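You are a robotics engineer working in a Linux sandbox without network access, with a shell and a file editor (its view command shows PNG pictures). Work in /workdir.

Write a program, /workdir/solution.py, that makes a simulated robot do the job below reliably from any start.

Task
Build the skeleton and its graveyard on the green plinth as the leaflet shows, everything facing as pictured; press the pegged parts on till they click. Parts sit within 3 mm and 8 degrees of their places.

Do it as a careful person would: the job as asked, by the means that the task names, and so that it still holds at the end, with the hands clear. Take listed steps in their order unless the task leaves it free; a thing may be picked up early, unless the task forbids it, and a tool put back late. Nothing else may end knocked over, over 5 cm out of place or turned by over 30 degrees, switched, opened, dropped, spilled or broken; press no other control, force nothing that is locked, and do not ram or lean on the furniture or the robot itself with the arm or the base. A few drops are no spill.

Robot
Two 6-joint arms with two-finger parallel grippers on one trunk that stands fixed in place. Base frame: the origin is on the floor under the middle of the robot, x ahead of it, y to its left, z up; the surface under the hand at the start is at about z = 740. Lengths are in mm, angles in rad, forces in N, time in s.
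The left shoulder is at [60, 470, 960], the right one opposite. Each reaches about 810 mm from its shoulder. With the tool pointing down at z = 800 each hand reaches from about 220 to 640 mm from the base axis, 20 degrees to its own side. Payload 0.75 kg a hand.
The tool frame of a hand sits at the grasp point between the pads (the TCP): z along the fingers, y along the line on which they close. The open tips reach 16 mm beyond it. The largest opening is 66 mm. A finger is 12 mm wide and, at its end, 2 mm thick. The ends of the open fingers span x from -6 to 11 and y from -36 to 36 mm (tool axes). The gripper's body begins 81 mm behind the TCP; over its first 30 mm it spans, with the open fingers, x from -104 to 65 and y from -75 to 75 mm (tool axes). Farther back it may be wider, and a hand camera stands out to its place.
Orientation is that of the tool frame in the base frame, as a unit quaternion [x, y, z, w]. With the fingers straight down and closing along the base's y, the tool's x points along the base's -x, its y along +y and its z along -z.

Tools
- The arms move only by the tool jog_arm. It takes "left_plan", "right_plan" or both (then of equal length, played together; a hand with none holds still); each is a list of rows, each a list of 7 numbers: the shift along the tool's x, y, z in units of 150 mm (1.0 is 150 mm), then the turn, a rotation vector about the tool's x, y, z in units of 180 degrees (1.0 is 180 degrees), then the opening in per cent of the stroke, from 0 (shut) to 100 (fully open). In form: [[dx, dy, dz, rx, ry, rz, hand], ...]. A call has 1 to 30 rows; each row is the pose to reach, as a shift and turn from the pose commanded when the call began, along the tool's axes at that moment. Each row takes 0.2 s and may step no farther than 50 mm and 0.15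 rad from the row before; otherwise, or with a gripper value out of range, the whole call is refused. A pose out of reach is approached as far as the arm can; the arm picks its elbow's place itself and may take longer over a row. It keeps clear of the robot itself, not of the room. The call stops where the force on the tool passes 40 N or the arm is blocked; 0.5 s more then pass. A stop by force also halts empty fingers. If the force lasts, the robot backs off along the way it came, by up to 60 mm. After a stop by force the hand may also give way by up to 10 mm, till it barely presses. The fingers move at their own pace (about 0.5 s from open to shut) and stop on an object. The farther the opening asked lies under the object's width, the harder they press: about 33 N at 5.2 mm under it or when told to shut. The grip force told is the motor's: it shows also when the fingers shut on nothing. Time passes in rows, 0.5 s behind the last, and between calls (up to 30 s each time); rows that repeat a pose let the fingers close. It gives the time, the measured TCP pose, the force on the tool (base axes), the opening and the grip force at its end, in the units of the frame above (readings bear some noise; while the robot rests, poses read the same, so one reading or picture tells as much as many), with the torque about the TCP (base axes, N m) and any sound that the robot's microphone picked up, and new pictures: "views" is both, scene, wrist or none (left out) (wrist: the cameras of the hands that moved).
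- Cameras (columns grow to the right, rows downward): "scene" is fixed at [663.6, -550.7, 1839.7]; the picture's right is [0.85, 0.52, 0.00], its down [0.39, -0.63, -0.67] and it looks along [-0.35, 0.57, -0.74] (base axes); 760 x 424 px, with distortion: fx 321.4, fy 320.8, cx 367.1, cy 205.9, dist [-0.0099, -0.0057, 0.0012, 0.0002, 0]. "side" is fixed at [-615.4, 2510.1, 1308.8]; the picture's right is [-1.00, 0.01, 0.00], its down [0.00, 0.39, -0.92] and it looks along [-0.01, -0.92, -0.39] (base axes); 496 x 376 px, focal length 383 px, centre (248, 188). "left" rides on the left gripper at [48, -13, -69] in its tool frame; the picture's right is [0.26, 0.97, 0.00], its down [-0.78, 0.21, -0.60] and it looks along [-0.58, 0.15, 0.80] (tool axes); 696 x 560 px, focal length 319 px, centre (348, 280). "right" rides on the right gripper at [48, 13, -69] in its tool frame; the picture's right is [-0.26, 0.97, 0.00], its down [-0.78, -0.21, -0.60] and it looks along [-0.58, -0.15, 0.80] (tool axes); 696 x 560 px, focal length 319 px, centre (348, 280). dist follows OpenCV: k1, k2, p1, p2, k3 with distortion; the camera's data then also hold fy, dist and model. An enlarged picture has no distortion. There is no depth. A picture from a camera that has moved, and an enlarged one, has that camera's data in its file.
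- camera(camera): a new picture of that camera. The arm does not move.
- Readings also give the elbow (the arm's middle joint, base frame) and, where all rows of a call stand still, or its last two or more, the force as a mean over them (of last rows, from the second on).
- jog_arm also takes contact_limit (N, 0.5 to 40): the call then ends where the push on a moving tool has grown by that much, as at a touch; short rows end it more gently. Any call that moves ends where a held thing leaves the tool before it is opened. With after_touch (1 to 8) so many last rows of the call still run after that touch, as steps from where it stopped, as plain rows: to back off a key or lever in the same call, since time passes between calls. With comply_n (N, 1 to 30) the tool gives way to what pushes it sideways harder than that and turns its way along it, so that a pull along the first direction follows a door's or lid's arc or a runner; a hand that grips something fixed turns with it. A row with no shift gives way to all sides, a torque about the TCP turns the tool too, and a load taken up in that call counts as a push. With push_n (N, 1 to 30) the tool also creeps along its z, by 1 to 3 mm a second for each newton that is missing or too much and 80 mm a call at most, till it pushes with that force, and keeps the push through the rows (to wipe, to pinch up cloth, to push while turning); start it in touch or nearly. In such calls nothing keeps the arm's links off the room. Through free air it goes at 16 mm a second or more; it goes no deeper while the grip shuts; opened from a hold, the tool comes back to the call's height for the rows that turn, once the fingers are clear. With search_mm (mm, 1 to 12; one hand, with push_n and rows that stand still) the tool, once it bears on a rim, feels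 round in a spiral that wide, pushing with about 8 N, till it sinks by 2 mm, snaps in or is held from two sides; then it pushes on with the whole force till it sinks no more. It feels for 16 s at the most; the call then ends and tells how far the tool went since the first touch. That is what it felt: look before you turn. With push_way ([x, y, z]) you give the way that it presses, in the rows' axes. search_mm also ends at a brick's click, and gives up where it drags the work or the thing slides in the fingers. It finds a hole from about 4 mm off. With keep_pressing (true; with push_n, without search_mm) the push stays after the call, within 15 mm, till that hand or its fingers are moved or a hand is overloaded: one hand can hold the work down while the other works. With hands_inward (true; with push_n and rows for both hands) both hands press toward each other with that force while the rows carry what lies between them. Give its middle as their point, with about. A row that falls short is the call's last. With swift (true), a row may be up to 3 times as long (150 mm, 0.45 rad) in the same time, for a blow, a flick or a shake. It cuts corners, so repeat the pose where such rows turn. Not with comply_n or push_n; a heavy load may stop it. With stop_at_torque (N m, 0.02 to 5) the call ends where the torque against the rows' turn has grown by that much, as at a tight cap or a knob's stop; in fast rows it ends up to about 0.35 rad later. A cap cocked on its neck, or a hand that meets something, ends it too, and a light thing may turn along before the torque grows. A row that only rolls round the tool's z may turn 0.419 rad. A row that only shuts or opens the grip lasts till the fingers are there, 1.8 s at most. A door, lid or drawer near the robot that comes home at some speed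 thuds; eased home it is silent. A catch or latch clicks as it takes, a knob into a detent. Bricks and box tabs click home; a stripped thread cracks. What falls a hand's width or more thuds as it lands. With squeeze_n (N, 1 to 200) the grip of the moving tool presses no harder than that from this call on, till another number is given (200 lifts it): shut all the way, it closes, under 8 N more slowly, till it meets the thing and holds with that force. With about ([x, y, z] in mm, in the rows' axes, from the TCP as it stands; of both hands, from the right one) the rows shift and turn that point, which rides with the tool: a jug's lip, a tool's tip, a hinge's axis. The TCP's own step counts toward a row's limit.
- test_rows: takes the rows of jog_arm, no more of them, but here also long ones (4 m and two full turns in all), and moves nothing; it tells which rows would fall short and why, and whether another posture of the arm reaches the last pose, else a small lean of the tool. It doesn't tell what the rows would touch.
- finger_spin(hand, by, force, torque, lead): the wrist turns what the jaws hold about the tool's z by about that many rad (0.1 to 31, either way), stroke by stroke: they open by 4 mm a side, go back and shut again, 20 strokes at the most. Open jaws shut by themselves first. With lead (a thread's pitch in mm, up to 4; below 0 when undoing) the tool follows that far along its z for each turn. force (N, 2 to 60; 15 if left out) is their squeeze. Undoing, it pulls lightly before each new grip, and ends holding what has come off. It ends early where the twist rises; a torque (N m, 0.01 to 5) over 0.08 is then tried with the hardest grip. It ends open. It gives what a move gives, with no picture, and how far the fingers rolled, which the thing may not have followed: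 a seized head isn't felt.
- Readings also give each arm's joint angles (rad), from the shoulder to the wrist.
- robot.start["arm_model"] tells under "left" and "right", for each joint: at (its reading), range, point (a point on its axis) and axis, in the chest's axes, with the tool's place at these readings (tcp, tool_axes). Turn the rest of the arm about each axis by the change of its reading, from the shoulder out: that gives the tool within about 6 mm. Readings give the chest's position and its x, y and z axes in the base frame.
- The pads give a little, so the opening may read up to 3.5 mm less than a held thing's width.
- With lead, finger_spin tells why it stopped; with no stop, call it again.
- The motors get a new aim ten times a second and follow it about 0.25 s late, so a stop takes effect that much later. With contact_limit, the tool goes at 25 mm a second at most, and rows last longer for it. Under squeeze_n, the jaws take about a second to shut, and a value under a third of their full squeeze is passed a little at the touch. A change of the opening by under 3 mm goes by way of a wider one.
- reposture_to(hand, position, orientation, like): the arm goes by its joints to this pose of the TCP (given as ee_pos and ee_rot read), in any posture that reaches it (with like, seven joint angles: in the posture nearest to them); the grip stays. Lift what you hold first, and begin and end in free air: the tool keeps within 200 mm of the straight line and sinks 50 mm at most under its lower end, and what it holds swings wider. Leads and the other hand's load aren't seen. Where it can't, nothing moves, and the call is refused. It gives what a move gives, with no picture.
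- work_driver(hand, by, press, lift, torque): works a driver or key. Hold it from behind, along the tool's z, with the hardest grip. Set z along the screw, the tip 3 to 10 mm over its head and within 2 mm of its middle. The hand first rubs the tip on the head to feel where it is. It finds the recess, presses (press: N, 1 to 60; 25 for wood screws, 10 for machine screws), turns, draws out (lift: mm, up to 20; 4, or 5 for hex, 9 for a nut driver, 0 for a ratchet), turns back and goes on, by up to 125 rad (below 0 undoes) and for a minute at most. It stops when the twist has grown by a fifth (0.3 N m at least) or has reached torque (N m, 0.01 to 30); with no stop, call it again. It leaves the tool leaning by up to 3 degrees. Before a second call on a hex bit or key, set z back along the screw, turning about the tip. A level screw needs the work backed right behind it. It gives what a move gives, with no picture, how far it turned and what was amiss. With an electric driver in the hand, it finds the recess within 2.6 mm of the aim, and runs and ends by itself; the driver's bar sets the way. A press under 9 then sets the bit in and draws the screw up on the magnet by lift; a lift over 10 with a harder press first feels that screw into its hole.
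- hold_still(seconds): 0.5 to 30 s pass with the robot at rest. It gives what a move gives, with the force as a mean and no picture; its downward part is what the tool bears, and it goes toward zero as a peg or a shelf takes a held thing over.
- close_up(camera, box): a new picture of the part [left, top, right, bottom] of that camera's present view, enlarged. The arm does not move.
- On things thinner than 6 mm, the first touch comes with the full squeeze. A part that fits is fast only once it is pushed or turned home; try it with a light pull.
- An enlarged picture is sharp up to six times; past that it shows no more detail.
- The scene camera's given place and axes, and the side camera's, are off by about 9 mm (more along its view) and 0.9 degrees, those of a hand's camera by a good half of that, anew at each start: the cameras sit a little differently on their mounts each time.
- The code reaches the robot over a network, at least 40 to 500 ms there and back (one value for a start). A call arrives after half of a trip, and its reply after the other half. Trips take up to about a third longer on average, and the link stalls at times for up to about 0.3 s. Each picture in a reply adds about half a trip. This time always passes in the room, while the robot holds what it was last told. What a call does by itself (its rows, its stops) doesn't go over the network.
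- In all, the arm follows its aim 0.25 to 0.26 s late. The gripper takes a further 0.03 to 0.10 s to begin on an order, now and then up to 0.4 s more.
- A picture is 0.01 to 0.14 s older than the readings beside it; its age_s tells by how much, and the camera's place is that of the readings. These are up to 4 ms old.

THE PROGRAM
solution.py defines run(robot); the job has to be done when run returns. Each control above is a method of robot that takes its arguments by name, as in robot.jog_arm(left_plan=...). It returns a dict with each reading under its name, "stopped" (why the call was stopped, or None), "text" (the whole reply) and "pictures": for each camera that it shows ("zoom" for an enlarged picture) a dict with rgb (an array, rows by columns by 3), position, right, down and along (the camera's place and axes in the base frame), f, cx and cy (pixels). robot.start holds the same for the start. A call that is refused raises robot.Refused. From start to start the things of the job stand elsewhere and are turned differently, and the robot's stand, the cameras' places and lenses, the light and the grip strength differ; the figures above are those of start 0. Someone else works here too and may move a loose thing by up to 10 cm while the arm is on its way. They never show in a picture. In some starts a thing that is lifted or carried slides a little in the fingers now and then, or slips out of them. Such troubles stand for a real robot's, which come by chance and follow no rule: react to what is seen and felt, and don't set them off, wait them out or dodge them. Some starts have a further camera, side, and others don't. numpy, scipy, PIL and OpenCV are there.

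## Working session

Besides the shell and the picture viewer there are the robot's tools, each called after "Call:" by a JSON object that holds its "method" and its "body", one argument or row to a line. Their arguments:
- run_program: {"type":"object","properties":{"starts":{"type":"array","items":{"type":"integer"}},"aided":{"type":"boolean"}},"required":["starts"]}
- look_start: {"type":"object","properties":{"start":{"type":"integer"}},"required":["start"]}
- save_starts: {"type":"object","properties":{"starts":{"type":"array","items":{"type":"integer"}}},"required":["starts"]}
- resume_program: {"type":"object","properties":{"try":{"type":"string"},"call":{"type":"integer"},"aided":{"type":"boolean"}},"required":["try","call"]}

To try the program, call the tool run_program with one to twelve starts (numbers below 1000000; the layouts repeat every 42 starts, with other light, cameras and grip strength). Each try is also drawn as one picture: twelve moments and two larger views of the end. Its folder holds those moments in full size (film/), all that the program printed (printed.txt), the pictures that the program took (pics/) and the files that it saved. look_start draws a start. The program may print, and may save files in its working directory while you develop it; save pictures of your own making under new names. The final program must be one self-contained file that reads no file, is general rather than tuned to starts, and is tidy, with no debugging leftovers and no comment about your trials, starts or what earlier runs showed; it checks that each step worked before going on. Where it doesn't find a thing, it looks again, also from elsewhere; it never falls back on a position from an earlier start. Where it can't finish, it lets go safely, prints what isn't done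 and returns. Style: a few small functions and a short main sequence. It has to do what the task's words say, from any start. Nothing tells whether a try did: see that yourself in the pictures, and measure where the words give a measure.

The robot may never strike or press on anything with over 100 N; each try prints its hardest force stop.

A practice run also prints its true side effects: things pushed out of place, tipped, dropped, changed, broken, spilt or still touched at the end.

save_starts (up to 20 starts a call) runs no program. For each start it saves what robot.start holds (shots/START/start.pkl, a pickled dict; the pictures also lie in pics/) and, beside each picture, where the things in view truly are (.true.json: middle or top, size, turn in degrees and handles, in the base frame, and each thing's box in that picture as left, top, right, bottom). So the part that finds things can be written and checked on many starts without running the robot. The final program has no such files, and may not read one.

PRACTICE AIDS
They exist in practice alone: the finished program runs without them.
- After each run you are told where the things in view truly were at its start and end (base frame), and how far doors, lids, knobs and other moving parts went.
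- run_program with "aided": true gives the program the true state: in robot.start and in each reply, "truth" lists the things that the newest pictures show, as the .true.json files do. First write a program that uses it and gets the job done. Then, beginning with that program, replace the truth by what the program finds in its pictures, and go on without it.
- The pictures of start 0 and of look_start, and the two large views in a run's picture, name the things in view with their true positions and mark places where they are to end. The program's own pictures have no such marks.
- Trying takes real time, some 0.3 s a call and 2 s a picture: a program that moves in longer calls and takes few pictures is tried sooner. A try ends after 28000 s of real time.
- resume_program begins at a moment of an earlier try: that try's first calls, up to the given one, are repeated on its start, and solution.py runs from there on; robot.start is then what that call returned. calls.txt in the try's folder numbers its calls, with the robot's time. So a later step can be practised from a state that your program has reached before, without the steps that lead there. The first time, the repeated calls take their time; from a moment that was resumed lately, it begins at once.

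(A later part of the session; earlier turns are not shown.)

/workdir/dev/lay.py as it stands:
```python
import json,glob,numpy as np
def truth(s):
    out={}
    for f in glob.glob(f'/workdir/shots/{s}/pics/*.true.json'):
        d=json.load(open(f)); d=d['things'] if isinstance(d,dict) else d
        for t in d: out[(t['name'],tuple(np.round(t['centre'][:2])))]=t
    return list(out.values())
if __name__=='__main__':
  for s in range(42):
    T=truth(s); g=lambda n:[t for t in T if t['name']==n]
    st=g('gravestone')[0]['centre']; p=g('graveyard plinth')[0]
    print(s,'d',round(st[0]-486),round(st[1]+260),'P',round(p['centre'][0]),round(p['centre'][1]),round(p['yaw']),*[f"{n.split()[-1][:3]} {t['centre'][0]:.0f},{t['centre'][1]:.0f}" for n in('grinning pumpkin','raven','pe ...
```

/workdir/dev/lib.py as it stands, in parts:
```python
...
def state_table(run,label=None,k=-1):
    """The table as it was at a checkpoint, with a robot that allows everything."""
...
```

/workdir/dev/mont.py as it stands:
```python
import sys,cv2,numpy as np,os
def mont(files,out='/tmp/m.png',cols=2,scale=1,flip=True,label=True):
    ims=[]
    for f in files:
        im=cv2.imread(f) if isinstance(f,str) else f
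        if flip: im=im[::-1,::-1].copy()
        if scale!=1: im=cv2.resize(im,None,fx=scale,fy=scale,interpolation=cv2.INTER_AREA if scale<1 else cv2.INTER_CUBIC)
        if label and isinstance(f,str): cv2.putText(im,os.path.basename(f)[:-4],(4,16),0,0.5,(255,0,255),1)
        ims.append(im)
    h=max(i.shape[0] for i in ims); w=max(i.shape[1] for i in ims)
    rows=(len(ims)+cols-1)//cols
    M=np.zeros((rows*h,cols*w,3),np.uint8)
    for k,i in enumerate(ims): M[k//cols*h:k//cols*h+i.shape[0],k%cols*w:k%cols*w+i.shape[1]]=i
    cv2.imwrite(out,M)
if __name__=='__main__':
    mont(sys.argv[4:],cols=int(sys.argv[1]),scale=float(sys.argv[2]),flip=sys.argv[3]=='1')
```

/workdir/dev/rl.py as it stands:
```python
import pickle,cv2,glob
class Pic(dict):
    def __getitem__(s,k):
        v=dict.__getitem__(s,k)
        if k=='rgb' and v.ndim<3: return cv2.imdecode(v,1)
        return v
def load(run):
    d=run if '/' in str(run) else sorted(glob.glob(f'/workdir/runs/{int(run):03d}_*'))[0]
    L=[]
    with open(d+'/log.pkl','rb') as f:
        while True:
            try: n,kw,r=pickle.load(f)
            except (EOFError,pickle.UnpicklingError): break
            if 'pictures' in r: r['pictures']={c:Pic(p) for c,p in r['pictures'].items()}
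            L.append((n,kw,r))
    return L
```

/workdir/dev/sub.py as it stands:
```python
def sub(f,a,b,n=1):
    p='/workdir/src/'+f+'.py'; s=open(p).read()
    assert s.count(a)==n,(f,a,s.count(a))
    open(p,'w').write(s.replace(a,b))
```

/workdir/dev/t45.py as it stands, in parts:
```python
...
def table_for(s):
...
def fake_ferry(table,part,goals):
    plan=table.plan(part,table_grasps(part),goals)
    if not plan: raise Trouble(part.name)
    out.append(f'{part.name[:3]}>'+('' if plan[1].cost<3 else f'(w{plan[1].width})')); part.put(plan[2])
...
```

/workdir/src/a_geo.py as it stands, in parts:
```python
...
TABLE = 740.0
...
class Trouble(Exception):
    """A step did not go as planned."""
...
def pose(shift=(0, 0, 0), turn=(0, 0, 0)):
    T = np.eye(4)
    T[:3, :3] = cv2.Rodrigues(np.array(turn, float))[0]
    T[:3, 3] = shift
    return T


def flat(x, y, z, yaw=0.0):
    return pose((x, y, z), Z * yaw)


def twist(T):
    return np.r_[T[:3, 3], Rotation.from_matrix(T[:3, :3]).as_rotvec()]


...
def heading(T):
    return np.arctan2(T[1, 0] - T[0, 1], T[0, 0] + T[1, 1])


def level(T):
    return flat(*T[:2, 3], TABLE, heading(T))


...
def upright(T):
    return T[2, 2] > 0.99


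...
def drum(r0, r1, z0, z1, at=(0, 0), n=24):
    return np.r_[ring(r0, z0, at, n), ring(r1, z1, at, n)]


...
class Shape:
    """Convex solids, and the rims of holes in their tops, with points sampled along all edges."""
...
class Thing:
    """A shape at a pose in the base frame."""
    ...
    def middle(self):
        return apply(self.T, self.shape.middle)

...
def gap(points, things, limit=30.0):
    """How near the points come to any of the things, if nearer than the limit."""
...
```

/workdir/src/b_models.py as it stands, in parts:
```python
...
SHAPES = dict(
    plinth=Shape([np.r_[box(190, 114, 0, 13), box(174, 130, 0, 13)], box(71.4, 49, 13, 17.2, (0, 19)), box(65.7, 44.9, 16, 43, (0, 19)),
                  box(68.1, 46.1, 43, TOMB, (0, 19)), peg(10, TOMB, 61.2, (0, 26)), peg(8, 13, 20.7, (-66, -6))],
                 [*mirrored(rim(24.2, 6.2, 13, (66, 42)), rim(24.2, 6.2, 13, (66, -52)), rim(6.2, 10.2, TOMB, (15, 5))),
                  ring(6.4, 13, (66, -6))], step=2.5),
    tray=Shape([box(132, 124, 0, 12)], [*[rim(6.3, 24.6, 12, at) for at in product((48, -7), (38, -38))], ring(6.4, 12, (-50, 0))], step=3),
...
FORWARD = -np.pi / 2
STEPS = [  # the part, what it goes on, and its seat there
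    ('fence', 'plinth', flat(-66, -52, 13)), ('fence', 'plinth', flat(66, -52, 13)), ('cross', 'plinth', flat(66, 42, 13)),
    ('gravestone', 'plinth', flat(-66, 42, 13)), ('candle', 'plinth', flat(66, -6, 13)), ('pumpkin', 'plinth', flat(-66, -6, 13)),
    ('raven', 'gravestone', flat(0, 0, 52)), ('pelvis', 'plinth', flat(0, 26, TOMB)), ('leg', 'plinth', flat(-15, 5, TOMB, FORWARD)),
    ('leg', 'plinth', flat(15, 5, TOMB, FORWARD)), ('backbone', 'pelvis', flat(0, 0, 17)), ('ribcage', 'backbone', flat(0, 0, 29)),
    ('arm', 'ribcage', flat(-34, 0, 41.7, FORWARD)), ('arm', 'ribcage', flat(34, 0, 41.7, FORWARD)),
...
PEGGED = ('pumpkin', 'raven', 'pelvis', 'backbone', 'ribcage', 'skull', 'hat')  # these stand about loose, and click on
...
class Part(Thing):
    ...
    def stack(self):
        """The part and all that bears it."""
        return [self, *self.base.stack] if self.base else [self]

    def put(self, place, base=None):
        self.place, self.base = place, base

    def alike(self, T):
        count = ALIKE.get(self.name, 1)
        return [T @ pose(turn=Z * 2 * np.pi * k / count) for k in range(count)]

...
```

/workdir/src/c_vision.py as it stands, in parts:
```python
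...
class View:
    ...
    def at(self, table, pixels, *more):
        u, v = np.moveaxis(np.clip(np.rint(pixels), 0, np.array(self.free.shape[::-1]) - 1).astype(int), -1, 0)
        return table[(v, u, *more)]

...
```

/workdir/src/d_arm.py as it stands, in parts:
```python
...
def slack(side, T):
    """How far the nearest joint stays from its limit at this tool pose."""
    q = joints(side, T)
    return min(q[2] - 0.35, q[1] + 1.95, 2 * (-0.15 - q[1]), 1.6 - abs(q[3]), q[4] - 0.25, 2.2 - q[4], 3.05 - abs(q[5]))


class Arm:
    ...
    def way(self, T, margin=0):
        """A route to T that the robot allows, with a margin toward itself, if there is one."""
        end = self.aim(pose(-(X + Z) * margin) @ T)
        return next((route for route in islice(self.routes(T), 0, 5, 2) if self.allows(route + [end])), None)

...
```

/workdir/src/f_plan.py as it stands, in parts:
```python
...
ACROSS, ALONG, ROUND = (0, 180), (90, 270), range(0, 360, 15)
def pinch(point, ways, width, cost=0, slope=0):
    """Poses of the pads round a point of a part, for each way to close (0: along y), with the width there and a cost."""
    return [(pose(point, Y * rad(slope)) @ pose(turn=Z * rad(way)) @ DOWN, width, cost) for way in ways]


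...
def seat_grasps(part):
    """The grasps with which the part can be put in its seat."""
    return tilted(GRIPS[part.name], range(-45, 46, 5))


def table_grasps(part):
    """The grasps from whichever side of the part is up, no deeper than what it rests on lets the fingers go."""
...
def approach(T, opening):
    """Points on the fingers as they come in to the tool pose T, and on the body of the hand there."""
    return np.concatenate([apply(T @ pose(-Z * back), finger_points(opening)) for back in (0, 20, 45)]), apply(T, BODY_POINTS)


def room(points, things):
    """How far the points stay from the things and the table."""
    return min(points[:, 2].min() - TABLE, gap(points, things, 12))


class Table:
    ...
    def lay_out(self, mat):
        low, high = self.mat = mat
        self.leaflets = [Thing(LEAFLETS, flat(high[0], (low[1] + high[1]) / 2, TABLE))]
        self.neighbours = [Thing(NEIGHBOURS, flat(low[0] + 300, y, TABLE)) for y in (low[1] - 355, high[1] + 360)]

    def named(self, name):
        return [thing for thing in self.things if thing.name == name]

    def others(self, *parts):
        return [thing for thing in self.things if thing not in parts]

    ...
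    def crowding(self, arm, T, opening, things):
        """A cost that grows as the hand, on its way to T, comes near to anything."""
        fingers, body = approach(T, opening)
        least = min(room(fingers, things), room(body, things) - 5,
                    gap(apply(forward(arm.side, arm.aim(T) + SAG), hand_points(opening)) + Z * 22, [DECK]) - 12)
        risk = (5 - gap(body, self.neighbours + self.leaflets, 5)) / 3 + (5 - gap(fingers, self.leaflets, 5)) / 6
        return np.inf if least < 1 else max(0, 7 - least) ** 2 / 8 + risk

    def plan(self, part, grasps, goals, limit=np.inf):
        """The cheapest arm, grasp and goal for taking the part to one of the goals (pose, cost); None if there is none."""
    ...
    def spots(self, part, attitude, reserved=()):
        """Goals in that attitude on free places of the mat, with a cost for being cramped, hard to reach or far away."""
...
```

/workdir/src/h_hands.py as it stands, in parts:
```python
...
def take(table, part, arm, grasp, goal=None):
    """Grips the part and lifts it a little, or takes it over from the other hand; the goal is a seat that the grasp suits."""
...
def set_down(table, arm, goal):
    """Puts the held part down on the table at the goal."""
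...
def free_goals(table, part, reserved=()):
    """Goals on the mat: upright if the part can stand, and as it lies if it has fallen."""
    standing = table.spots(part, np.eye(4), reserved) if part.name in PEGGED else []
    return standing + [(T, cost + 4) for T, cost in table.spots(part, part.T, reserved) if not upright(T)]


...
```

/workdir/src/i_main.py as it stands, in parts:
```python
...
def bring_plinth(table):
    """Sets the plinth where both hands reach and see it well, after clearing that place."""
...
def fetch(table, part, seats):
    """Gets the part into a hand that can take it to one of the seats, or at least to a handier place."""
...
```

```bash
cd /workdir/dev; cat > t46.py <<'E'
import sys; starts=sys.argv[1:]; sys.argv=sys.argv[:1]
from t45 import *
import t45
def why(t,part,poses,G):
    things=t.others(part)
    for arm in t.arms:
        rows=[]
        for g in G:
            for T in poses:
                P=T@g.T
                if slack(arm.side,P)>-.1:
                    f,b=approach(P,g.opening); near=min(things,key=lambda x:min(gap(f,[x]),gap(b,[x])-5))
                    rows.append((min(slack(arm.side,P)-.07,0)*100+min(0,min(room(f,things),room(b,things)-5)-1),round(slack(arm.side,P),2),round(room(f,things),1),round(room(b,things),1),near,round(t.crowding(arm,P,g.opening,things),1),round(np.degrees(np.arccos(min(1,-P[2,2])))),bool(arm.way(P,5))))
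        print('   ',arm.side,sorted(rows,key=lambda r:(-r[0],r[5]))[:3])
for s in map(int,starts):
    t,miss=table_for(s); t45.out=[]
    for k in range(9):
        if bring_plinth(t): break
    try:
      for name,base,seat in STEPS:
        part=next(p for p in t.named(name) if p.stack[-1].name!='plinth'); base=t.named(base)[0]
        for k in range(3):
            if name in miss: break
            if t.plan(part,seat_grasps(part),[(T,0) for T in part.alike(base.T@seat)],5 if name in PEGGED and not k else np.inf): break
            if k==2: raise Trouble
            fake_ferry(t,part,free_goals(t,part))
        part.put(seat,base)
    except Trouble:
        print(s,name,part.T[:3,3],np.degrees(heading(part.T)),'mat',t.mat.ravel(),[(x.name,*x.T[:2,3].round().tolist()) for x in t.things if not x.base])
        why(t,part,[part.T],seat_grasps(part)); why(t,part,part.alike(base.T@seat),seat_grasps(part))
E
python t46.py 6 27 29 30 31 2>&1 | sed 's/np.float64//g'
```

```text
6 arm [543.27  -2.51 780.8 ] 179.2870255592416 mat [ 242.5 -442.5  602.5  147.5] [('plinth', 310.0, 0.0), ('tray', 488.0, -353.0), ('rack', 551.0, 54.0), ('skull', 432.0, 40.0), ('hat', 400.0, 900.0)]
    left [((-2.7574857684099285), (0.04), (2.4), (6.9), ribcage, (3.3), 34, True), ((-4.36078045157717), (0.13), (2.5), (1.6), skull, inf, 39, True), ((-5.099451475512482), (0.23), (2.5), (0.9), raven, inf, 44, True)]
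    right [((-0.15069239195233952), (0.07), (2.4), (6.9), ribcage, (3.3), 34, True), ((-4.36078045157717), (0.15), (2.5), (1.6), skull, inf, 39, True), ((-5.099451475512482), (0.24), (2.5), (0.9), raven, inf, 44, True)]
    left [(0, (0.71), (2.8), 12, ribcage, (2.2), 5, True), (0, (0.69), (2.7), 12, ribcage, (2.3), 5, True), (0, (0.64), (2.6), 12, ribcage, (2.4), 0, True)]
    right [(0, (0.22), (2.8), 12, ribcage, (2.2), 5, True), (0, (0.19), (2.7), 12, ribcage, (2.3), 5, True), (0, (0.12), (2.6), 12, ribcage, (2.4), 0, True)]
27 raven [ 306.22 -325.99  740.  ] 180.0 mat [ 192.5 -392.5  552.5  197.5] [('plinth', 310.0, 0.0), ('tray', 438.0, -303.0), ('rack', 501.0, 104.0), ('ribcage', 295.0, -242.0), ('pelvis', 387.0, 138.0), ('skull', 516.0, 240.0), ('raven', 306.0, -326.0), ('hat', 400.0, 900.0), ('backbone', 330.0, 176.0)]
    left []
    right [(0, (0.14), (8.5), (12.0), tray, (0.0), 35, True), (0, (0.15), (8.5), (12.0), tray, (0.0), 30, True), (0, (0.17), (8.6), (12.0), tray, (0.0), 25, True)]
    left [(0, (0.24), (10.2), (12.0), gravestone, (0.0), 45, True), (0, (0.3), (10.1), (12.0), gravestone, (0.0), 40, True), (0, (0.3), (10.0), (12.0), gravestone, (0.0), 35, True)]
    right [(0, (0.23), (10.0), (12.0), gravestone, (0.0), 10, True), (0, (0.39), (10.0), (12.0), gravestone, (0.0), 15, True), (0, (0.51), (10.0), (12.0), gravestone, (0.0), 20, True)]
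29 pelvis [535.  36. 740.] -92.0 mat [ 192.5 -392.5  552.5  197.5] [('plinth', 310.0, 0.0), ('tray', 438.0, -303.0), ('rack', 501.0, 104.0), ('ribcage', 367.0, 154.0), ('pelvis', 535.0, 36.0), ('skull', 267.0, -234.0), ('hat', 400.0, 900.0), ('backbone', 294.0, 197.0)]
    left [((-0.5147540057551969), (0.06), (2.3), (12.0), rack, (2.8), 20, True), ((-0.7123216980907046), (0.22), (0.3), (12.0), rack, inf, 25, True), ((-2.892956131736355), (0.31), (-1.9), (11.1), rack, inf, 30, True)]
    right [((-21.678579183288324), (-0.1), (-1.7), (1.0), rack, inf, 45, True)]
    left [(0, (0.62), (8.6), (12.0), plinth, (0.0), 45, True), (0, (0.69), (8.5), (12.0), plinth, (0.0), 40, True), (0, (0.68), (8.5), (12.0), plinth, (0.0), 35, True)]
    right [(0, (0.62), (8.6), (12.0), plinth, (0.0), 45, True), (0, (0.69), (8.5), (12.0), plinth, (0.0), 40, True), (0, (0.68), (8.5), (12.0), plinth, (0.0), 35, True)]
30 raven [ 282.45 -364.55  740.  ] -135.0 mat [ 192.5 -442.5  552.5  147.5] [('plinth', 310.0, 0.0), ('tray', 438.0, -353.0), ('rack', 501.0, 54.0), ('ribcage', 463.0, -100.0), ('pelvis', 513.0, -182.0), ('skull', 421.0, 162.0), ('raven', 282.0, -365.0), ('hat', 400.0, 900.0), ('backbone', 402.0, 48.0)]
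    left []
    right [(0, (0.08), (8.7), (12.0), plinth, (0.0), 20, True), (0, (0.1), (9.0), (12.0), plinth, (0.0), 15, True), (0, (0.14), (9.3), (12.0), plinth, (0.0), 10, True)]
    left [(0, (0.24), (10.2), (12.0), gravestone, (0.0), 45, True), (0, (0.3), (10.1), (12.0), gravestone, (0.0), 40, True), (0, (0.3), (10.0), (12.0), gravestone, (0.0), 35, True)]
    right [(0, (0.23), (10.0), (12.0), gravestone, (0.0), 10, True), (0, (0.39), (10.0), (12.0), gravestone, (0.0), 15, True), (0, (0.51), (10.0), (12.0), gravestone, (0.0), 20, True)]
31 pelvis [537. -44. 740.] -69.0 mat [ 192.5 -492.5  552.5   97.5] [('plinth', 310.0, 0.0), ('tray', 438.0, -403.0), ('rack', 501.0, 4.0), ('ribcage', 271.0, -162.0), ('pelvis', 537.0, -44.0), ('skull', 339.0, -274.0), ('hat', 400.0, 900.0), ('backbone', 406.0, 45.0)]
    left [((-12.28386620161342), (0.12), (-11.3), (-3.4), rack, inf, 40, True), ((-12.609108735561904), (0.18), (-11.6), (-6.1), rack, inf, 45, True), ((-13.201010126776737), (0.17), (-11.4), (-7.2), rack, inf, 45, True)]
    right [((-7.230851068478501), (0.08), (-6.2), (12.0), rack, inf, 15, True), ((-8.575045996039648), (0.28), (-7.6), (12.0), rack, inf, 20, True), ((-9.612394262070211), (0.16), (-8.6), (12.0), rack, inf, 15, True)]
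    left [(0, (0.62), (8.6), (12.0), plinth, (0.0), 45, True), (0, (0.69), (8.5), (12.0), plinth, (0.0), 40, True), (0, (0.68), (8.5), (12.0), plinth, (0.0), 35, True)]
    right [(0, (0.62), (8.6), (12.0), plinth, (0.0), 45, True), (0, (0.69), (8.5), (12.0), plinth, (0.0), 40, True), (0, (0.68), (8.5), (12.0), plinth, (0.0), 35, True)]
```

```bash
cd /workdir/dev; python - <<'E'
from sub import sub
sub('f_plan',"pelvis=pinch((0, 0, 7), ACROSS, 18, 2),","pelvis=pinch((0, 0, 7), ACROSS, 18, 2) + pinch((18.4, 0, 21), ACROSS, 9.5, 4) + pinch((-18.4, 0, 21), ACROSS, 9.5, 4),")
sub('f_plan',"return np.inf if left < 0.07 else 12 * max(0, 0.3 - left) + 3.6","return np.inf if left < 0.02 else 12 * max(0, 0.3 - left) + 80 * max(0, 0.08 - left) + 3.6")
sub('f_plan',"cost + norm(places - part.T[:2, 3], axis=1) / 100), []","cost + norm(places - part.T[:2, 3], axis=1) / 150), []")
sub('h_hands','''def free_goals(table, part, reserved=()):
    """Goals on the mat: upright if the part can stand, and as it lies if it has fallen."""
    standing = table.spots(part, np.eye(4), reserved) if part.name in PEGGED else []
    return standing + [(T, cost + 4) for T, cost in table.spots(part, part.T, reserved) if not upright(T)]


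def ferry(table, part, goals):
    """Takes a part to one of the goals on the table."""
    plan = table.plan(part, table_grasps(part), goals)
    if not plan:
        raise Trouble(f'no hand can move the {part.name}')
    arm, grasp, goal = plan
    take(table, part, arm, grasp)
    set_down(table, arm, goal)
''','''def free_goals(table, part, reserved=()):
    """Goals on the mat, off the part's place: upright and best facing forward if it can stand, and as it lies if it has fallen."""
    forward_facing = [T[:3, 0] for T in part.alike(flat(0, 0, 0, FORWARD))]
    goals = [(T, cost + 1 - max(forward_facing @ T[:3, 0])) for T, cost in table.spots(part, np.eye(4), reserved) if part.name in PEGGED]
    goals += [(T, cost + 5) for T, cost in table.spots(part, part.T, reserved) if not upright(T)]
    return [(T, cost) for T, cost in goals if norm(twist(inv(part.T) @ T) * [1, 1, 1, 50, 50, 50]) > 30]


def ferry(table, part, goals):
    """Takes a part to one of the goals on the table; tells whether a hand could."""
    plan = table.plan(part, table_grasps(part), goals) if goals else None
    if plan:
        arm, grasp, goal = plan
        take(table, part, arm, grasp)
        set_down(table, arm, goal)
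    return bool(plan)


def make_room(table, part):
    """Takes one of the loose parts away from round a part that no hand can get at."""
    zone = Thing(Shape([drum(170, 170, 0, 80)], step=50), level(part.T))
    loose = [thing for thing in table.others(part) if thing.name in PEGGED and not thing.base and gap(thing.middle[None], [zone]) < 0]
    loose.sort(key=lambda thing: norm(thing.middle - part.middle))
    if not any(ferry(table, thing, free_goals(table, thing, [zone])) for thing in loose):
        raise Trouble(f'no hand can get at the {part.name}')
''')
sub('i_main','''    if blockers:
        ferry(table, blockers[0], free_goals(table, blockers[0], [station]))
    else:
        ferry(table, plinth, [(station.T, 0)])
''','''    if blockers:
        if not any(ferry(table, thing, free_goals(table, thing, [station])) for thing in blockers):
            make_room(table, blockers[0])
    elif not ferry(table, plinth, [(station.T, 0)]):
        make_room(table, plinth)
''')
sub('i_main','''    ferry(table, part, free_goals(table, part))
    table.ferried.append(part)
''','''    if table.ferried.count(part) % 3 == 2 or not ferry(table, part, free_goals(table, part)):
        make_room(table, part)
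    table.ferried.append(part)
''')
E
cat > t45.py <<'E'
from lib import *
from lay import truth
import lib,time
# dry run of the planner over all layouts
NAMES={'raven':'raven','pumpkin':'grinning pumpkin','pelvis':'pelvis','backbone':'backbone','ribcage':'ribcage','skull':'grinning skull','hat':'top hat'}
out=[]
def _log(*a):
    if a[0]=='  plan' and a[4]>9: out.append(f'[{a[1][:3]} {a[4]:.0f}]')
lib.log=_log
def table_for(s):
    if '_' in s:
        t=state_table(s,k=0); return t,[]
    s=int(s); t=state_table('035_16',k=0); T=truth(s)+truth(s+42)+truth(s+84)
    g=lambda n:[x for x in T if x['name']==n and -640<x['centre'][1]<520 and x['centre'][0]<680]
    st=np.array(g('gravestone')[0]['centre']); d=np.array([st[0]-486,st[1]+260]).round(-1)
    t.lay_out(t.mat+d-[50,0])
    put=lambda n,x:t.named(n)[0].put(flat(*x['centre'][:2],TABLE,rad(x['yaw']))@pose(-SHAPES[n].middle*[1,1,0]))
    put('plinth',g('graveyard plinth')[0])
    for n in('tray','rack'): t.named(n)[0].put(pose(np.r_[d-[50,0],0])@t.named(n)[0].T)
    miss=[]
    for n,N in NAMES.items():
        if g(N): put(n,g(N)[0])
        else: miss.append(n); t.named(n)[0].put(flat(400,900,TABLE))
    return t,miss
def fake_take(table,part,arm,grasp,goal=None): fake_take.last=part,grasp; fake_take.done=goal is not None
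def fake_set(table,arm,goal):
    part,g=fake_take.last; out.append(f'{part.name[:3]}>'+('' if g.cost<3 else f'(w{g.width})')); part.put(goal)
lib.take,lib.set_down=fake_take,fake_set
def dry(t,miss=()):
    out.clear()
    try:
        for k in range(12):
            if bring_plinth(t): break
        for name,base,seat in STEPS:
            part=next(p for p in t.named(name) if p.stack[-1].name!='plinth'); base=t.named(base)[0]; fake_take.done=False
            for k in range(8):
                if name in miss or fake_take.done: break
                fetch(t,part,part.alike(base.T@seat))
            else: out.append('LOOP '+name)
            part.put(seat,base)
    except Trouble as e: out.append('FAIL '+str(e))
    return out
if __name__=='__main__':
  for s in sys.argv[1:]:
    t,miss=table_for(s); t0=time.time()
    print(s,*dry(t,miss),round(time.time()-t0),flush=True)
E
(timeout 560 python t45.py $(seq 0 20) > /tmp/a.txt 2>&1 &  timeout 560 python t45.py $(seq 21 41) > /tmp/b.txt 2>&1; wait); cat /tmp/a.txt /tmp/b.txt | paste - - | column -t -s$'\t'
```

```text
bash: column: command not found
```

```bash
cd /workdir; cat /tmp/a.txt | tail -60; echo ------; cat /tmp/b.txt | tail -60
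```

```text
0 sku> pli> pum> 5
1 pum> pli> 3
2 rib> rav> bac> pli> [arm 9] 8
3 pel> rav> pli> pum> sku> 6
4 pel> rav> pli> pum> 6
5 rav> pli> pum> 4
6 pli> rav> [arm 14] [arm 9] 3
7 rib> sku> pli> rav> bac> 7
8 rib> bac> pli> rav> [arm 9] sku> 7
9 rib> sku> pli> [pum 18] pum> 6
10 sku> bac> pli> 5
11 pel> sku> pli> 4
12 pli> pum> rav> 5
13 rib> pli> pum> 6
14 pel> sku> pli> 5
15 rib> pel> pum> pli> [bac 20] bac> 9
16 rib> pel> pli> bac> 6
17 sku> pli> pum> 7
18 pel> sku> pli> 4
19 rib> pel> pli> rav>(w11) 7
20 pel> pli> pum> sku> 7
------
21 sku> pli> bac> 6
22 rib> pel> rav> pli> pum> 8
23 rib> pel> pli> pum> 6
24 pel> sku> rav> pli> pum> 9
25 rib> pel> sku> pli> 7
26 pel> rav> pli> pum> 6
27 rib> pel> pli> rav> 5
28 rib> pel> bac> pli> rav> [leg 11] [leg 9] [arm 11] 8
29 rib> sku> rav> pli> [pel 21] pel>(w9.5) 6
30 rib>(w8) pli> rav> [arm 9] 5
31 rib> sku> bac> pli> FAIL no hand can get at the pelvis 9
32 rib> pel> pli> pum> [arm 12] [arm 9] 6
33 sku> pli> [pum 18] pum> bac> [arm 9] 10
34 sku> hat> pli> 9
35 pli> rav> 4
36 sku> rav> pli> [arm 12] [arm 9] 5
37 rib> pel> sku> pli> pum> 12
38 sku> rav> pli> 5
39 sku> pli> pum> 4
40 rib> sku> rav> bac> pli> 8
41 pel> pli> rav> [arm 12] [arm 9] 3
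```

```bash
cd /workdir; wc -l src/*; cat src/a_geo.py src/b_models.py
```

```text
  259 src/a_geo.py
  106 src/b_models.py
  156 src/c_vision.py
  352 src/d_arm.py
   98 src/e_survey.py
  219 src/f_plan.py
  207 src/g_find.py
  412 src/h_hands.py
  117 src/i_main.py
   14 src/y_dev.py
 1940 total
from collections import namedtuple
from contextlib import suppress
from copy import copy
from functools import cached_property
from heapq import heappop, heappush
from itertools import chain, count, islice, product
from operator import itemgetter

import cv2
import numpy as np
from numpy import radians as rad
from numpy.linalg import inv, norm
from scipy.spatial import ConvexHull
from scipy.spatial.distance import cdist
from scipy.spatial.transform import Rotation

TABLE = 740.0
X, Y, Z = np.eye(3)
FIRST = itemgetter(0)


class Trouble(Exception):
    """A step did not go as planned."""


class Lost(Trouble):
    """A thing is not where it was thought to be."""


class Missing(Exception):
    """A thing is nowhere to be seen."""


# ---------------------------------------------------------------- poses (4 x 4 matrices)

def pose(shift=(0, 0, 0), turn=(0, 0, 0)):
    T = np.eye(4)
    T[:3, :3] = cv2.Rodrigues(np.array(turn, float))[0]
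    T[:3, 3] = shift
    return T


def flat(x, y, z, yaw=0.0):
    return pose((x, y, z), Z * yaw)


def twist(T):
    return np.r_[T[:3, 3], Rotation.from_matrix(T[:3, :3]).as_rotvec()]


def nudged(T, step):
    return T @ pose(step[:3], step[3:6])


def apply(T, points):
    return np.asarray(points) @ T[:3, :3].T + T[:3, 3]


def unit(v):
    return v / norm(v, axis=-1, keepdims=True)


def heading(T):
    return np.arctan2(T[1, 0] - T[0, 1], T[0, 0] + T[1, 1])


def level(T):
    return flat(*T[:2, 3], TABLE, heading(T))


def raised(T, height):
    return pose(Z * height) @ T


def upright(T):
    return T[2, 2] > 0.99


def swing(a, b):
    """The shortest turn from the direction a to the direction b."""
    return pose(turn=unit(np.cross(a, b) + X * 1e-9) * np.arccos(np.clip(a @ b, -1, 1)))


DOWN = pose(turn=Y * np.pi)


# ---------------------------------------------------------------- shapes made of convex solids

def box(x, y, z0, z1, at=(0, 0)):
    corners = ((-1, -1), (1, -1), (1, 1), (-1, 1))
    return np.array([[at[0] + i * x / 2, at[1] + j * y / 2, z] for z in (z0, z1) for i, j in corners], float)


def ring(r, z, at=(0, 0), n=24):
    a = np.arange(n) * 2 * np.pi / n
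    return np.c_[np.c_[np.cos(a), np.sin(a)] * r + at, np.full(n, z)]


def drum(r0, r1, z0, z1, at=(0, 0), n=24):
    return np.r_[ring(r0, z0, at, n), ring(r1, z1, at, n)]


def disc(radii, z, edge):
    """A round or oval disc with a rounded edge."""
    return np.concatenate([ring(np.array(radii) - edge * (1 - np.cos(a)), z + edge * np.sin(a), n=28)
                           for a in rad([-80, -40, 0, 40, 80])])


def peg(width, z0, z1, at=(0, 0), bevel=1.4):
    return np.r_[box(width, width, z0, z1 - bevel, at), box(width - 2 * bevel, width - 2 * bevel, z1, z1, at)]


def tab(x, y, depth):
    return np.r_[box(x, y, 1 - depth, 1), rim(x - 2, y - 2, -depth)]


def block(x, y, z0, z1, at=(0, 0), r=2.0):
    """A box with rounded upright edges."""
    return np.concatenate([drum(r, r, z0, z1, corner[:2], 12) for corner in rim(x - 2 * r, y - 2 * r, 0, at)])


def ball(centre, radii, lean=0.0):
    n = int(np.clip(40 * np.max(radii) ** 0.7, 40, 320))
    k = np.arange(n) + 0.5
    z = 1 - 2 * k / n
    s = np.sqrt(1 - z * z)
    sphere = np.c_[s * np.cos(2.39996 * k), s * np.sin(2.39996 * k), z] * (1 + 2 / n)
    return apply(pose(centre, Y * rad(lean)), sphere * radii)


def rod(a, b, r, r1=None):
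    return np.r_[ball(a, r), ball(b, r1 or r)]


def bone(*joints):
    """A piece of a flat-sided bone round the circles (x, z, radius)."""
    return np.concatenate([ball((x, 0, z), r) for x, z, r in joints]).clip([-99, -4, -99], [99, 4, 99])


def plate(half, thickness, at=(0, 0)):
    """A flat solid from the right half of its outline in x and z."""
    return np.array([[at[0] + s * x, at[1] + t * thickness / 2, z] for x, z in half for s in (-1, 1) for t in (-1, 1)])


def spun(solid, count):
    return [apply(pose(turn=Z * 2 * np.pi * k / count), solid) for k in range(count)]


def mirrored(*solids):
    return [V * [s, 1, 1] for V in solids for s in (1, -1)]


def rim(x, y, z, at=(0, 0)):
    return box(x, y, z, z, at)[:4]


class Shape:
    """Convex solids, and the rims of holes in their tops, with points sampled along all edges."""

    def __init__(self, solids, rims=(), step=1.5):
        self.solids, self.rims, self.planes, edges = solids, rims, [], []
        self.corners = np.concatenate([*solids, *rims])
        first = 0
        for k, V in enumerate(solids):
            hull = ConvexHull(V)
            faces = hull.equations
            self.planes.append(faces[np.unique(faces.round(5), axis=0, return_index=True)[1]])
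            for f, (ends, beside) in enumerate(zip(hull.simplices + first, hull.neighbors)):
                edges += [[ends[i - 1], ends[i - 2], k, *faces[f, :3], *faces[g, :3]] for i, g in enumerate(beside)
                          if g > f and faces[f, :3] @ faces[g, :3] < 0.99999]
            first += len(V)
        for loop in rims:
            out = unit(np.cross(loop, np.roll(loop, -1, axis=0)).sum(0))
            edges += [[first + i, first + (i + 1) % len(loop), -1, *out, *out] for i in range(len(loop))]
            first += len(loop)
        edges = np.array(edges)
        start, end = self.corners[edges[:, :2].astype(int).T]
        length = norm(end - start, axis=1)
        count = np.ceil(length / step).astype(int)
        i = np.repeat(np.arange(len(count)), count)
        along = np.concatenate([(np.arange(n) + 0.5) / n for n in count])[:, None]
        self.idx, self.t = edges[i, :2].astype(int), along  # DEV
        self.points, self.tangents = start[i] + along * (end - start)[i], unit(end - start)[i]
        self.lengths, self.owner, self.sides = (length / count)[i], edges[i, 2], edges[i, 3:].reshape(-1, 2, 3)
        self.sharp = (self.sides.prod(1).sum(1) < 0.72) | (self.owner < 0)
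        self.some = self.points[np.searchsorted(np.cumsum(self.lengths), np.linspace(0, self.lengths.sum(), 250, endpoint=False))]
        self.low, self.high = self.corners.min(0), self.corners.max(0)
        self.middle, self.radius = (self.low + self.high) / 2, norm(self.high - self.low) / 2
        self.bounds = [((V.min(0) + V.max(0)) / 2, norm(np.ptp(V, axis=0)) / 2) for V in solids]

    def hides(self, points, eye, margin=-0.05, owner=-1):
        """Which of the points the shape hides from the eye."""
        hidden, rays = np.zeros(len(points), bool), eye - points
        ways = unit(rays)
        for k, (faces, (centre, radius)) in enumerate(zip(self.planes, self.bounds)):
            to = centre - points
            near = (to * to).sum(1) - (to * ways).sum(1) ** 2 < (radius + margin + 1) ** 2
            i = np.flatnonzero(near & ~hidden & (owner != k))
            rate = rays[i] @ faces[:, :3].T + 1e-9
            t = (margin - points[i] @ faces[:, :3].T - faces[:, 3]) / rate
            hidden[i] = np.where(rate < 0, t, 0).max(1, initial=0) < np.where(rate > 0, t, 1).min(1, initial=1)
        return hidden

    def visible(self, eye):
        """The edge points that show from the eye, and how clearly: soft outlines before the shape itself are faint."""
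        facing = np.einsum('nsk,nk->ns', self.sides, eye - self.points) > 0
        i = np.flatnonzero((facing[:, 0] != facing[:, 1]) | (facing[:, 0] & self.sharp))
        i = i[~self.hides(self.points[i], eye, owner=self.owner[i])]
        faint = ~self.sharp[i] & self.hides(self.points[i], 2 * self.points[i] - eye, owner=self.owner[i])
        return i, np.where(faint, 0.3, 1)

    def distance(self, points):
        """About how far the points lie outside the shape."""
        return np.min([(points @ faces[:, :3].T + faces[:, 3]).max(1) for faces in self.planes], axis=0)

    @cached_property
    def undersides(self):
        """The directions that can point down while the shape is at rest, the steadiest first."""
        centre = np.average([V.mean(0) for V in self.solids], 0, [ConvexHull(V).volume for V in self.solids])
        faces = ConvexHull(self.corners).equations
        ways, heights = faces[:, :3], -faces[:, :3] @ centre - faces[:, 3]
        steady = ((centre + ways * heights[:, None]) @ ways.T + faces[:, 3]).max(1) < 0.15
        return ways[steady][np.argsort(heights[steady])]

    def laid(self, T, place):
        """The shape turned as at T, with its middle over the place and its lowest point at that height."""
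        return pose(place - np.r_[apply(T, self.middle)[:2], apply(T, self.corners)[:, 2].min()]) @ T


class Thing:
    """A shape at a pose in the base frame."""

    def __init__(self, shape, T):
        self.shape, self.T = shape, T

    @property
    def middle(self):
        return apply(self.T, self.shape.middle)

    @property
    def corners(self):
        return apply(self.T, self.shape.corners)


def joined(things, T):
    """The things as one shape, in the frame T."""
    solids, rims = ([apply(inv(T) @ thing.T, V) for thing in things for V in getattr(thing.shape, kind)] for kind in ('solids', 'rims'))
    return Shape(solids, rims, step=2.5)


def gap(points, things, limit=30.0):
    """How near the points come to any of the things, if nearer than the limit."""
    low, high, least = points.min(0), points.max(0), limit
    for thing in things:
        if norm(thing.middle - thing.middle.clip(low, high)) < thing.shape.radius + limit:
            local = apply(inv(thing.T), points)
            near = local[((local > thing.shape.low - limit) & (local < thing.shape.high + limit)).all(1)]
            least = thing.shape.distance(near).min(initial=least)
    return least


# ---------------------------------------------------------------- the kit

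TOMB = 53.3
TAB = tab(23.4, 5.4, 9)
SHAPES = dict(
    plinth=Shape([np.r_[box(190, 114, 0, 13), box(174, 130, 0, 13)], box(71.4, 49, 13, 17.2, (0, 19)), box(65.7, 44.9, 16, 43, (0, 19)),
                  box(68.1, 46.1, 43, TOMB, (0, 19)), peg(10, TOMB, 61.2, (0, 26)), peg(8, 13, 20.7, (-66, -6))],
                 [*mirrored(rim(24.2, 6.2, 13, (66, 42)), rim(24.2, 6.2, 13, (66, -52)), rim(6.2, 10.2, TOMB, (15, 5))),
                  ring(6.4, 13, (66, -6))], step=2.5),
    tray=Shape([box(132, 124, 0, 12)], [*[rim(6.3, 24.6, 12, at) for at in product((48, -7), (38, -38))], ring(6.4, 12, (-50, 0))], step=3),
    rack=Shape([box(24, 143, 0, 40)], [rim(9.3 + np.sign(y), 6.4, 40, (-5, y)) for y in (-56.5, -18.8, 18.8, 56.5)], step=3),
    gravestone=Shape([plate([(19, 0), (19, 38.4), (16.1, 45.8), (7.7, 52)], 8), peg(5.3, 52, 58), TAB],
                     [apply(pose((0, -4, 33), X * np.pi / 2), ring(r, 0, (x, 0))) for r, x in (((6.4, 8.4), 0), (2, -3), (2, 3))]),
    cross=Shape([box(30, 8, 0, 6.4), box(10.7, 8, 6.4, 63), box(38, 8, 38.8, 49.3),
                 apply(pose((0, 0, 44), X * np.pi / 2), drum(12, 12, -2.5, 2.5)), TAB]),
    fence=Shape([box(48, 6, 0, 5), box(48, 6, 22, 26), TAB,
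                 *[plate([(2, 5), (2, 31), (0.2, 36)], 6, (x, 0)) for x in range(-20, 21, 10)]]),
    candle=Shape([drum(6, 6, -9, 32.2), ball((0, 0, 38.4), (2.9, 2.9, 6.4))]),
    hat=Shape([drum(18.8, 18.8, 0, 2.3), drum(12.2, 13.4, 2.3, 26), drum(12.8, 12.8, 2.3, 8.2)]),
    leg=Shape([bone((0, 5.4, 5.5)), bone((2, 5.5, 4.4), (34, 9, 3.8)), bone((34.4, 9.4, 5.3)), bone((37.6, 4.5, 4.9)),
               bone((36.3, 4, 3.8), (40.4, -30, 3.3)), bone((40.5, -30.1, 4.3)), bone((41, -35.7, 4.4), (55.5, -36.8, 3.6)),
               tab(9.8, 5.7, 9.3)]),
    arm=Shape([bone((0, 5.9, 5.4)), bone((2, 5.8, 4.4), (11.9, 4.3, 4.3)), bone((13, 3.9, 5)), bone((12.9, 3, 3.8), (16.6, -30, 3.2)),
               bone((16.3, -30, 4.4)), bone((16, -29.9, 3.6), (42, -21.4, 2.8)), bone((42.6, -21.1, 4.3)), tab(7.9, 5.7, 10.6),
               *[bone((43.5, -20.5, 1.5), (x, z, 1.5)) for x, z in ((46, -11.4), (52.8, -14.3), (54.7, -18.7), (53.8, -23.1))]]),
    backbone=Shape([*[ball((0, 0, 3.6 + k * 7.6), (9.8, 9.8, 4.1)).clip([-99, -99, 0], [99, 99, 29.5]) for k in range(4)],
                    peg(8.1, 29, 36), drum(6.9, 6.9, 1, 28)]),
    pelvis=Shape([block(20, 18.3, 0, 17, r=3), peg(8, 17, 24),
                  *mirrored(ball((18.4, 0, 16.4), (7.8, 4.9, 10.8)), np.r_[ball((17.1, 0, 8.6), 3.6), ball((7.9, 0, 5.1), (4, 7.8, 4.8))])]),
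    ribcage=Shape([drum(9.5, 9.5, 0, 44), peg(8.1, 44, 51), *mirrored(box(14.9, 14.9, 28.3, 41.7, (34, 0))),
                   *[rod((0, s * 11, 40.1), (u * 23.8, 0, 39.2), 3.1) for s in (1, -1) for u in (1, -1)],
                   *spun(rod((0, 12.8, 12.2), (0, 12, 38.3), 3.2), 2), disc((19.4, 14), 13.9, 2), disc((22.8, 16.3), 20.4, 2),
                   disc((23.4, 16.5), 28, 2), disc((20.6, 14.6), 33.1, 2)], mirrored(rim(6.7, 8.6, 41.7, (34, 0)))),
    skull=Shape([drum(9.5, 9.5, 0, 25), ball((0, 0.3, 40.7), (19.7, 24.5, 19.7)).clip(None, 59.4),
                 np.r_[drum(4.6, 4.6, 59, 63.8, n=12), ring(3.3, 65.1, n=12)], drum(9, 9, 3.9, 13.8, (0, -17.1)),
                 ball((0, -13, 23.9), (14.8, 11, 11.1)),
                 *mirrored(rod((13.6, -18.3, 36.8), (2.2, -22.4, 35.4), 2.8), rod((15, -18.9, 23.5), (15.8, -2.1, 23.8), 2.6),
                           rod((12.7, -5.1, 20), (12.4, -7, 4.1), 2.4), rod((12.4, -7, 4.1), (2.7, -21.5, 3.7), 2.4))]),
    raven=Shape([drum(8, 8, 0, 6.8), ball((-1.1, 0, 16.6), (13.3, 7.7, 6.9), 45), ball((-6.9, 0, 28.9), 5.5),
                 rod((-11.9, 0, 28.8), (-18.9, 0, 28.3), 2, 0.4), rod((6.2, 0, 12.2), (15.6, 0, 9.1), 4.2, 2.1)]),
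    pumpkin=Shape([*spun(ball((7.3, 0, 11), (9.5, 9.4, 11.1)), 8), drum(2.3, 2, 22, 29),
                   *mirrored(plate([(3.2, 13.2), (0.1, 18.2)], 8, (5.4, -12.2))), plate([(9, 8.8), (5.4, 5.4)], 8, (0, -12.3))]))
PLINTH = SHAPES['plinth']
TRAY, RACK = SHAPES['tray'], SHAPES['rack']  # DEV

FORWARD = -np.pi / 2
STEPS = [  # the part, what it goes on, and its seat there
    ('fence', 'plinth', flat(-66, -52, 13)), ('fence', 'plinth', flat(66, -52, 13)), ('cross', 'plinth', flat(66, 42, 13)),
    ('gravestone', 'plinth', flat(-66, 42, 13)), ('candle', 'plinth', flat(66, -6, 13)), ('pumpkin', 'plinth', flat(-66, -6, 13)),
    ('raven', 'gravestone', flat(0, 0, 52)), ('pelvis', 'plinth', flat(0, 26, TOMB)), ('leg', 'plinth', flat(-15, 5, TOMB, FORWARD)),
    ('leg', 'plinth', flat(15, 5, TOMB, FORWARD)), ('backbone', 'pelvis', flat(0, 0, 17)), ('ribcage', 'backbone', flat(0, 0, 29)),
    ('arm', 'ribcage', flat(-34, 0, 41.7, FORWARD)), ('arm', 'ribcage', flat(34, 0, 41.7, FORWARD)),
    ('skull', 'ribcage', flat(0, 0, 44)), ('hat', 'skull', flat(0, 0, 59.4))]
PACKED = dict(  # what stands in the tray and hangs on the rack
    tray=[('gravestone', flat(48, 38, 12, FORWARD)), ('cross', flat(48, -38, 12, FORWARD)), ('candle', flat(-50, 0, 12)),
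          *[('fence', flat(-7, y, 12, FORWARD)) for y in (38, -38)]],
    rack=[*[('arm', flat(-5.5, y, 40.8, np.pi) @ pose(turn=Y * rad(4))) for y in (-56.5, -18.8)],
          *[('leg', flat(-5, y, 40, np.pi)) for y in (18.8, 56.5)]])
PEGGED = ('pumpkin', 'raven', 'pelvis', 'backbone', 'ribcage', 'skull', 'hat')  # these stand about loose, and click on
ALIKE = dict(fence=2, cross=2, candle=12, pelvis=2, backbone=4, ribcage=2, hat=12)  # turns that look the same
ENTRY = dict(fence=9, cross=9, gravestone=9, candle=9.5, pumpkin=7.5, raven=6, pelvis=8, leg=9.3, backbone=7, ribcage=7, arm=10.5,
             skull=7, hat=6)  # how far a part slides into its seat


class Part(Thing):
    """A thing of the kit; while it sits on a base, it goes where that goes."""

    def __init__(self, name, place=None, base=None):
        self.name, self.shape, self.place, self.base = name, SHAPES[name], place, base
        self.seats = [(place, base)] if base else []  # where it has been or is to go, and may have slipped into

    def __repr__(self):
        return self.name

    @property
    def T(self):
        return self.base.T @ self.place if self.base else self.place

    @property
    def stack(self):
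        """The part and all that bears it."""
        return [self, *self.base.stack] if self.base else [self]

    def put(self, place, base=None):
        self.place, self.base = place, base

    def alike(self, T):
        count = ALIKE.get(self.name, 1)
        return [T @ pose(turn=Z * 2 * np.pi * k / count) for k in range(count)]

    def turned(self, T):
        """The pose T turned about the upright, in steps that are fine enough for a search."""
        span = 2 * np.pi / (ALIKE.get(self.name, 1) if upright(T) else 1)
        count = int(np.ceil(span * np.clip(self.shape.radius / 4, 5, 12))) if span > 1 else 1
        pivot = T[:3, 3] if upright(T) else apply(T, self.shape.middle)
        return [flat(*pivot, yaw) @ pose(-pivot) @ T for yaw in span * (np.arange(count) - count // 2) / count]

    def rests(self):
        """The attitudes in which the part may end after a fall."""
        downs = []
        for down in self.shape.undersides:
            if all(T[:3, :3] @ down @ other < 0.96 for other in downs for T in self.alike(np.eye(4))):
                downs.append(down)
        return [swing(down, -Z) for down in downs]
```

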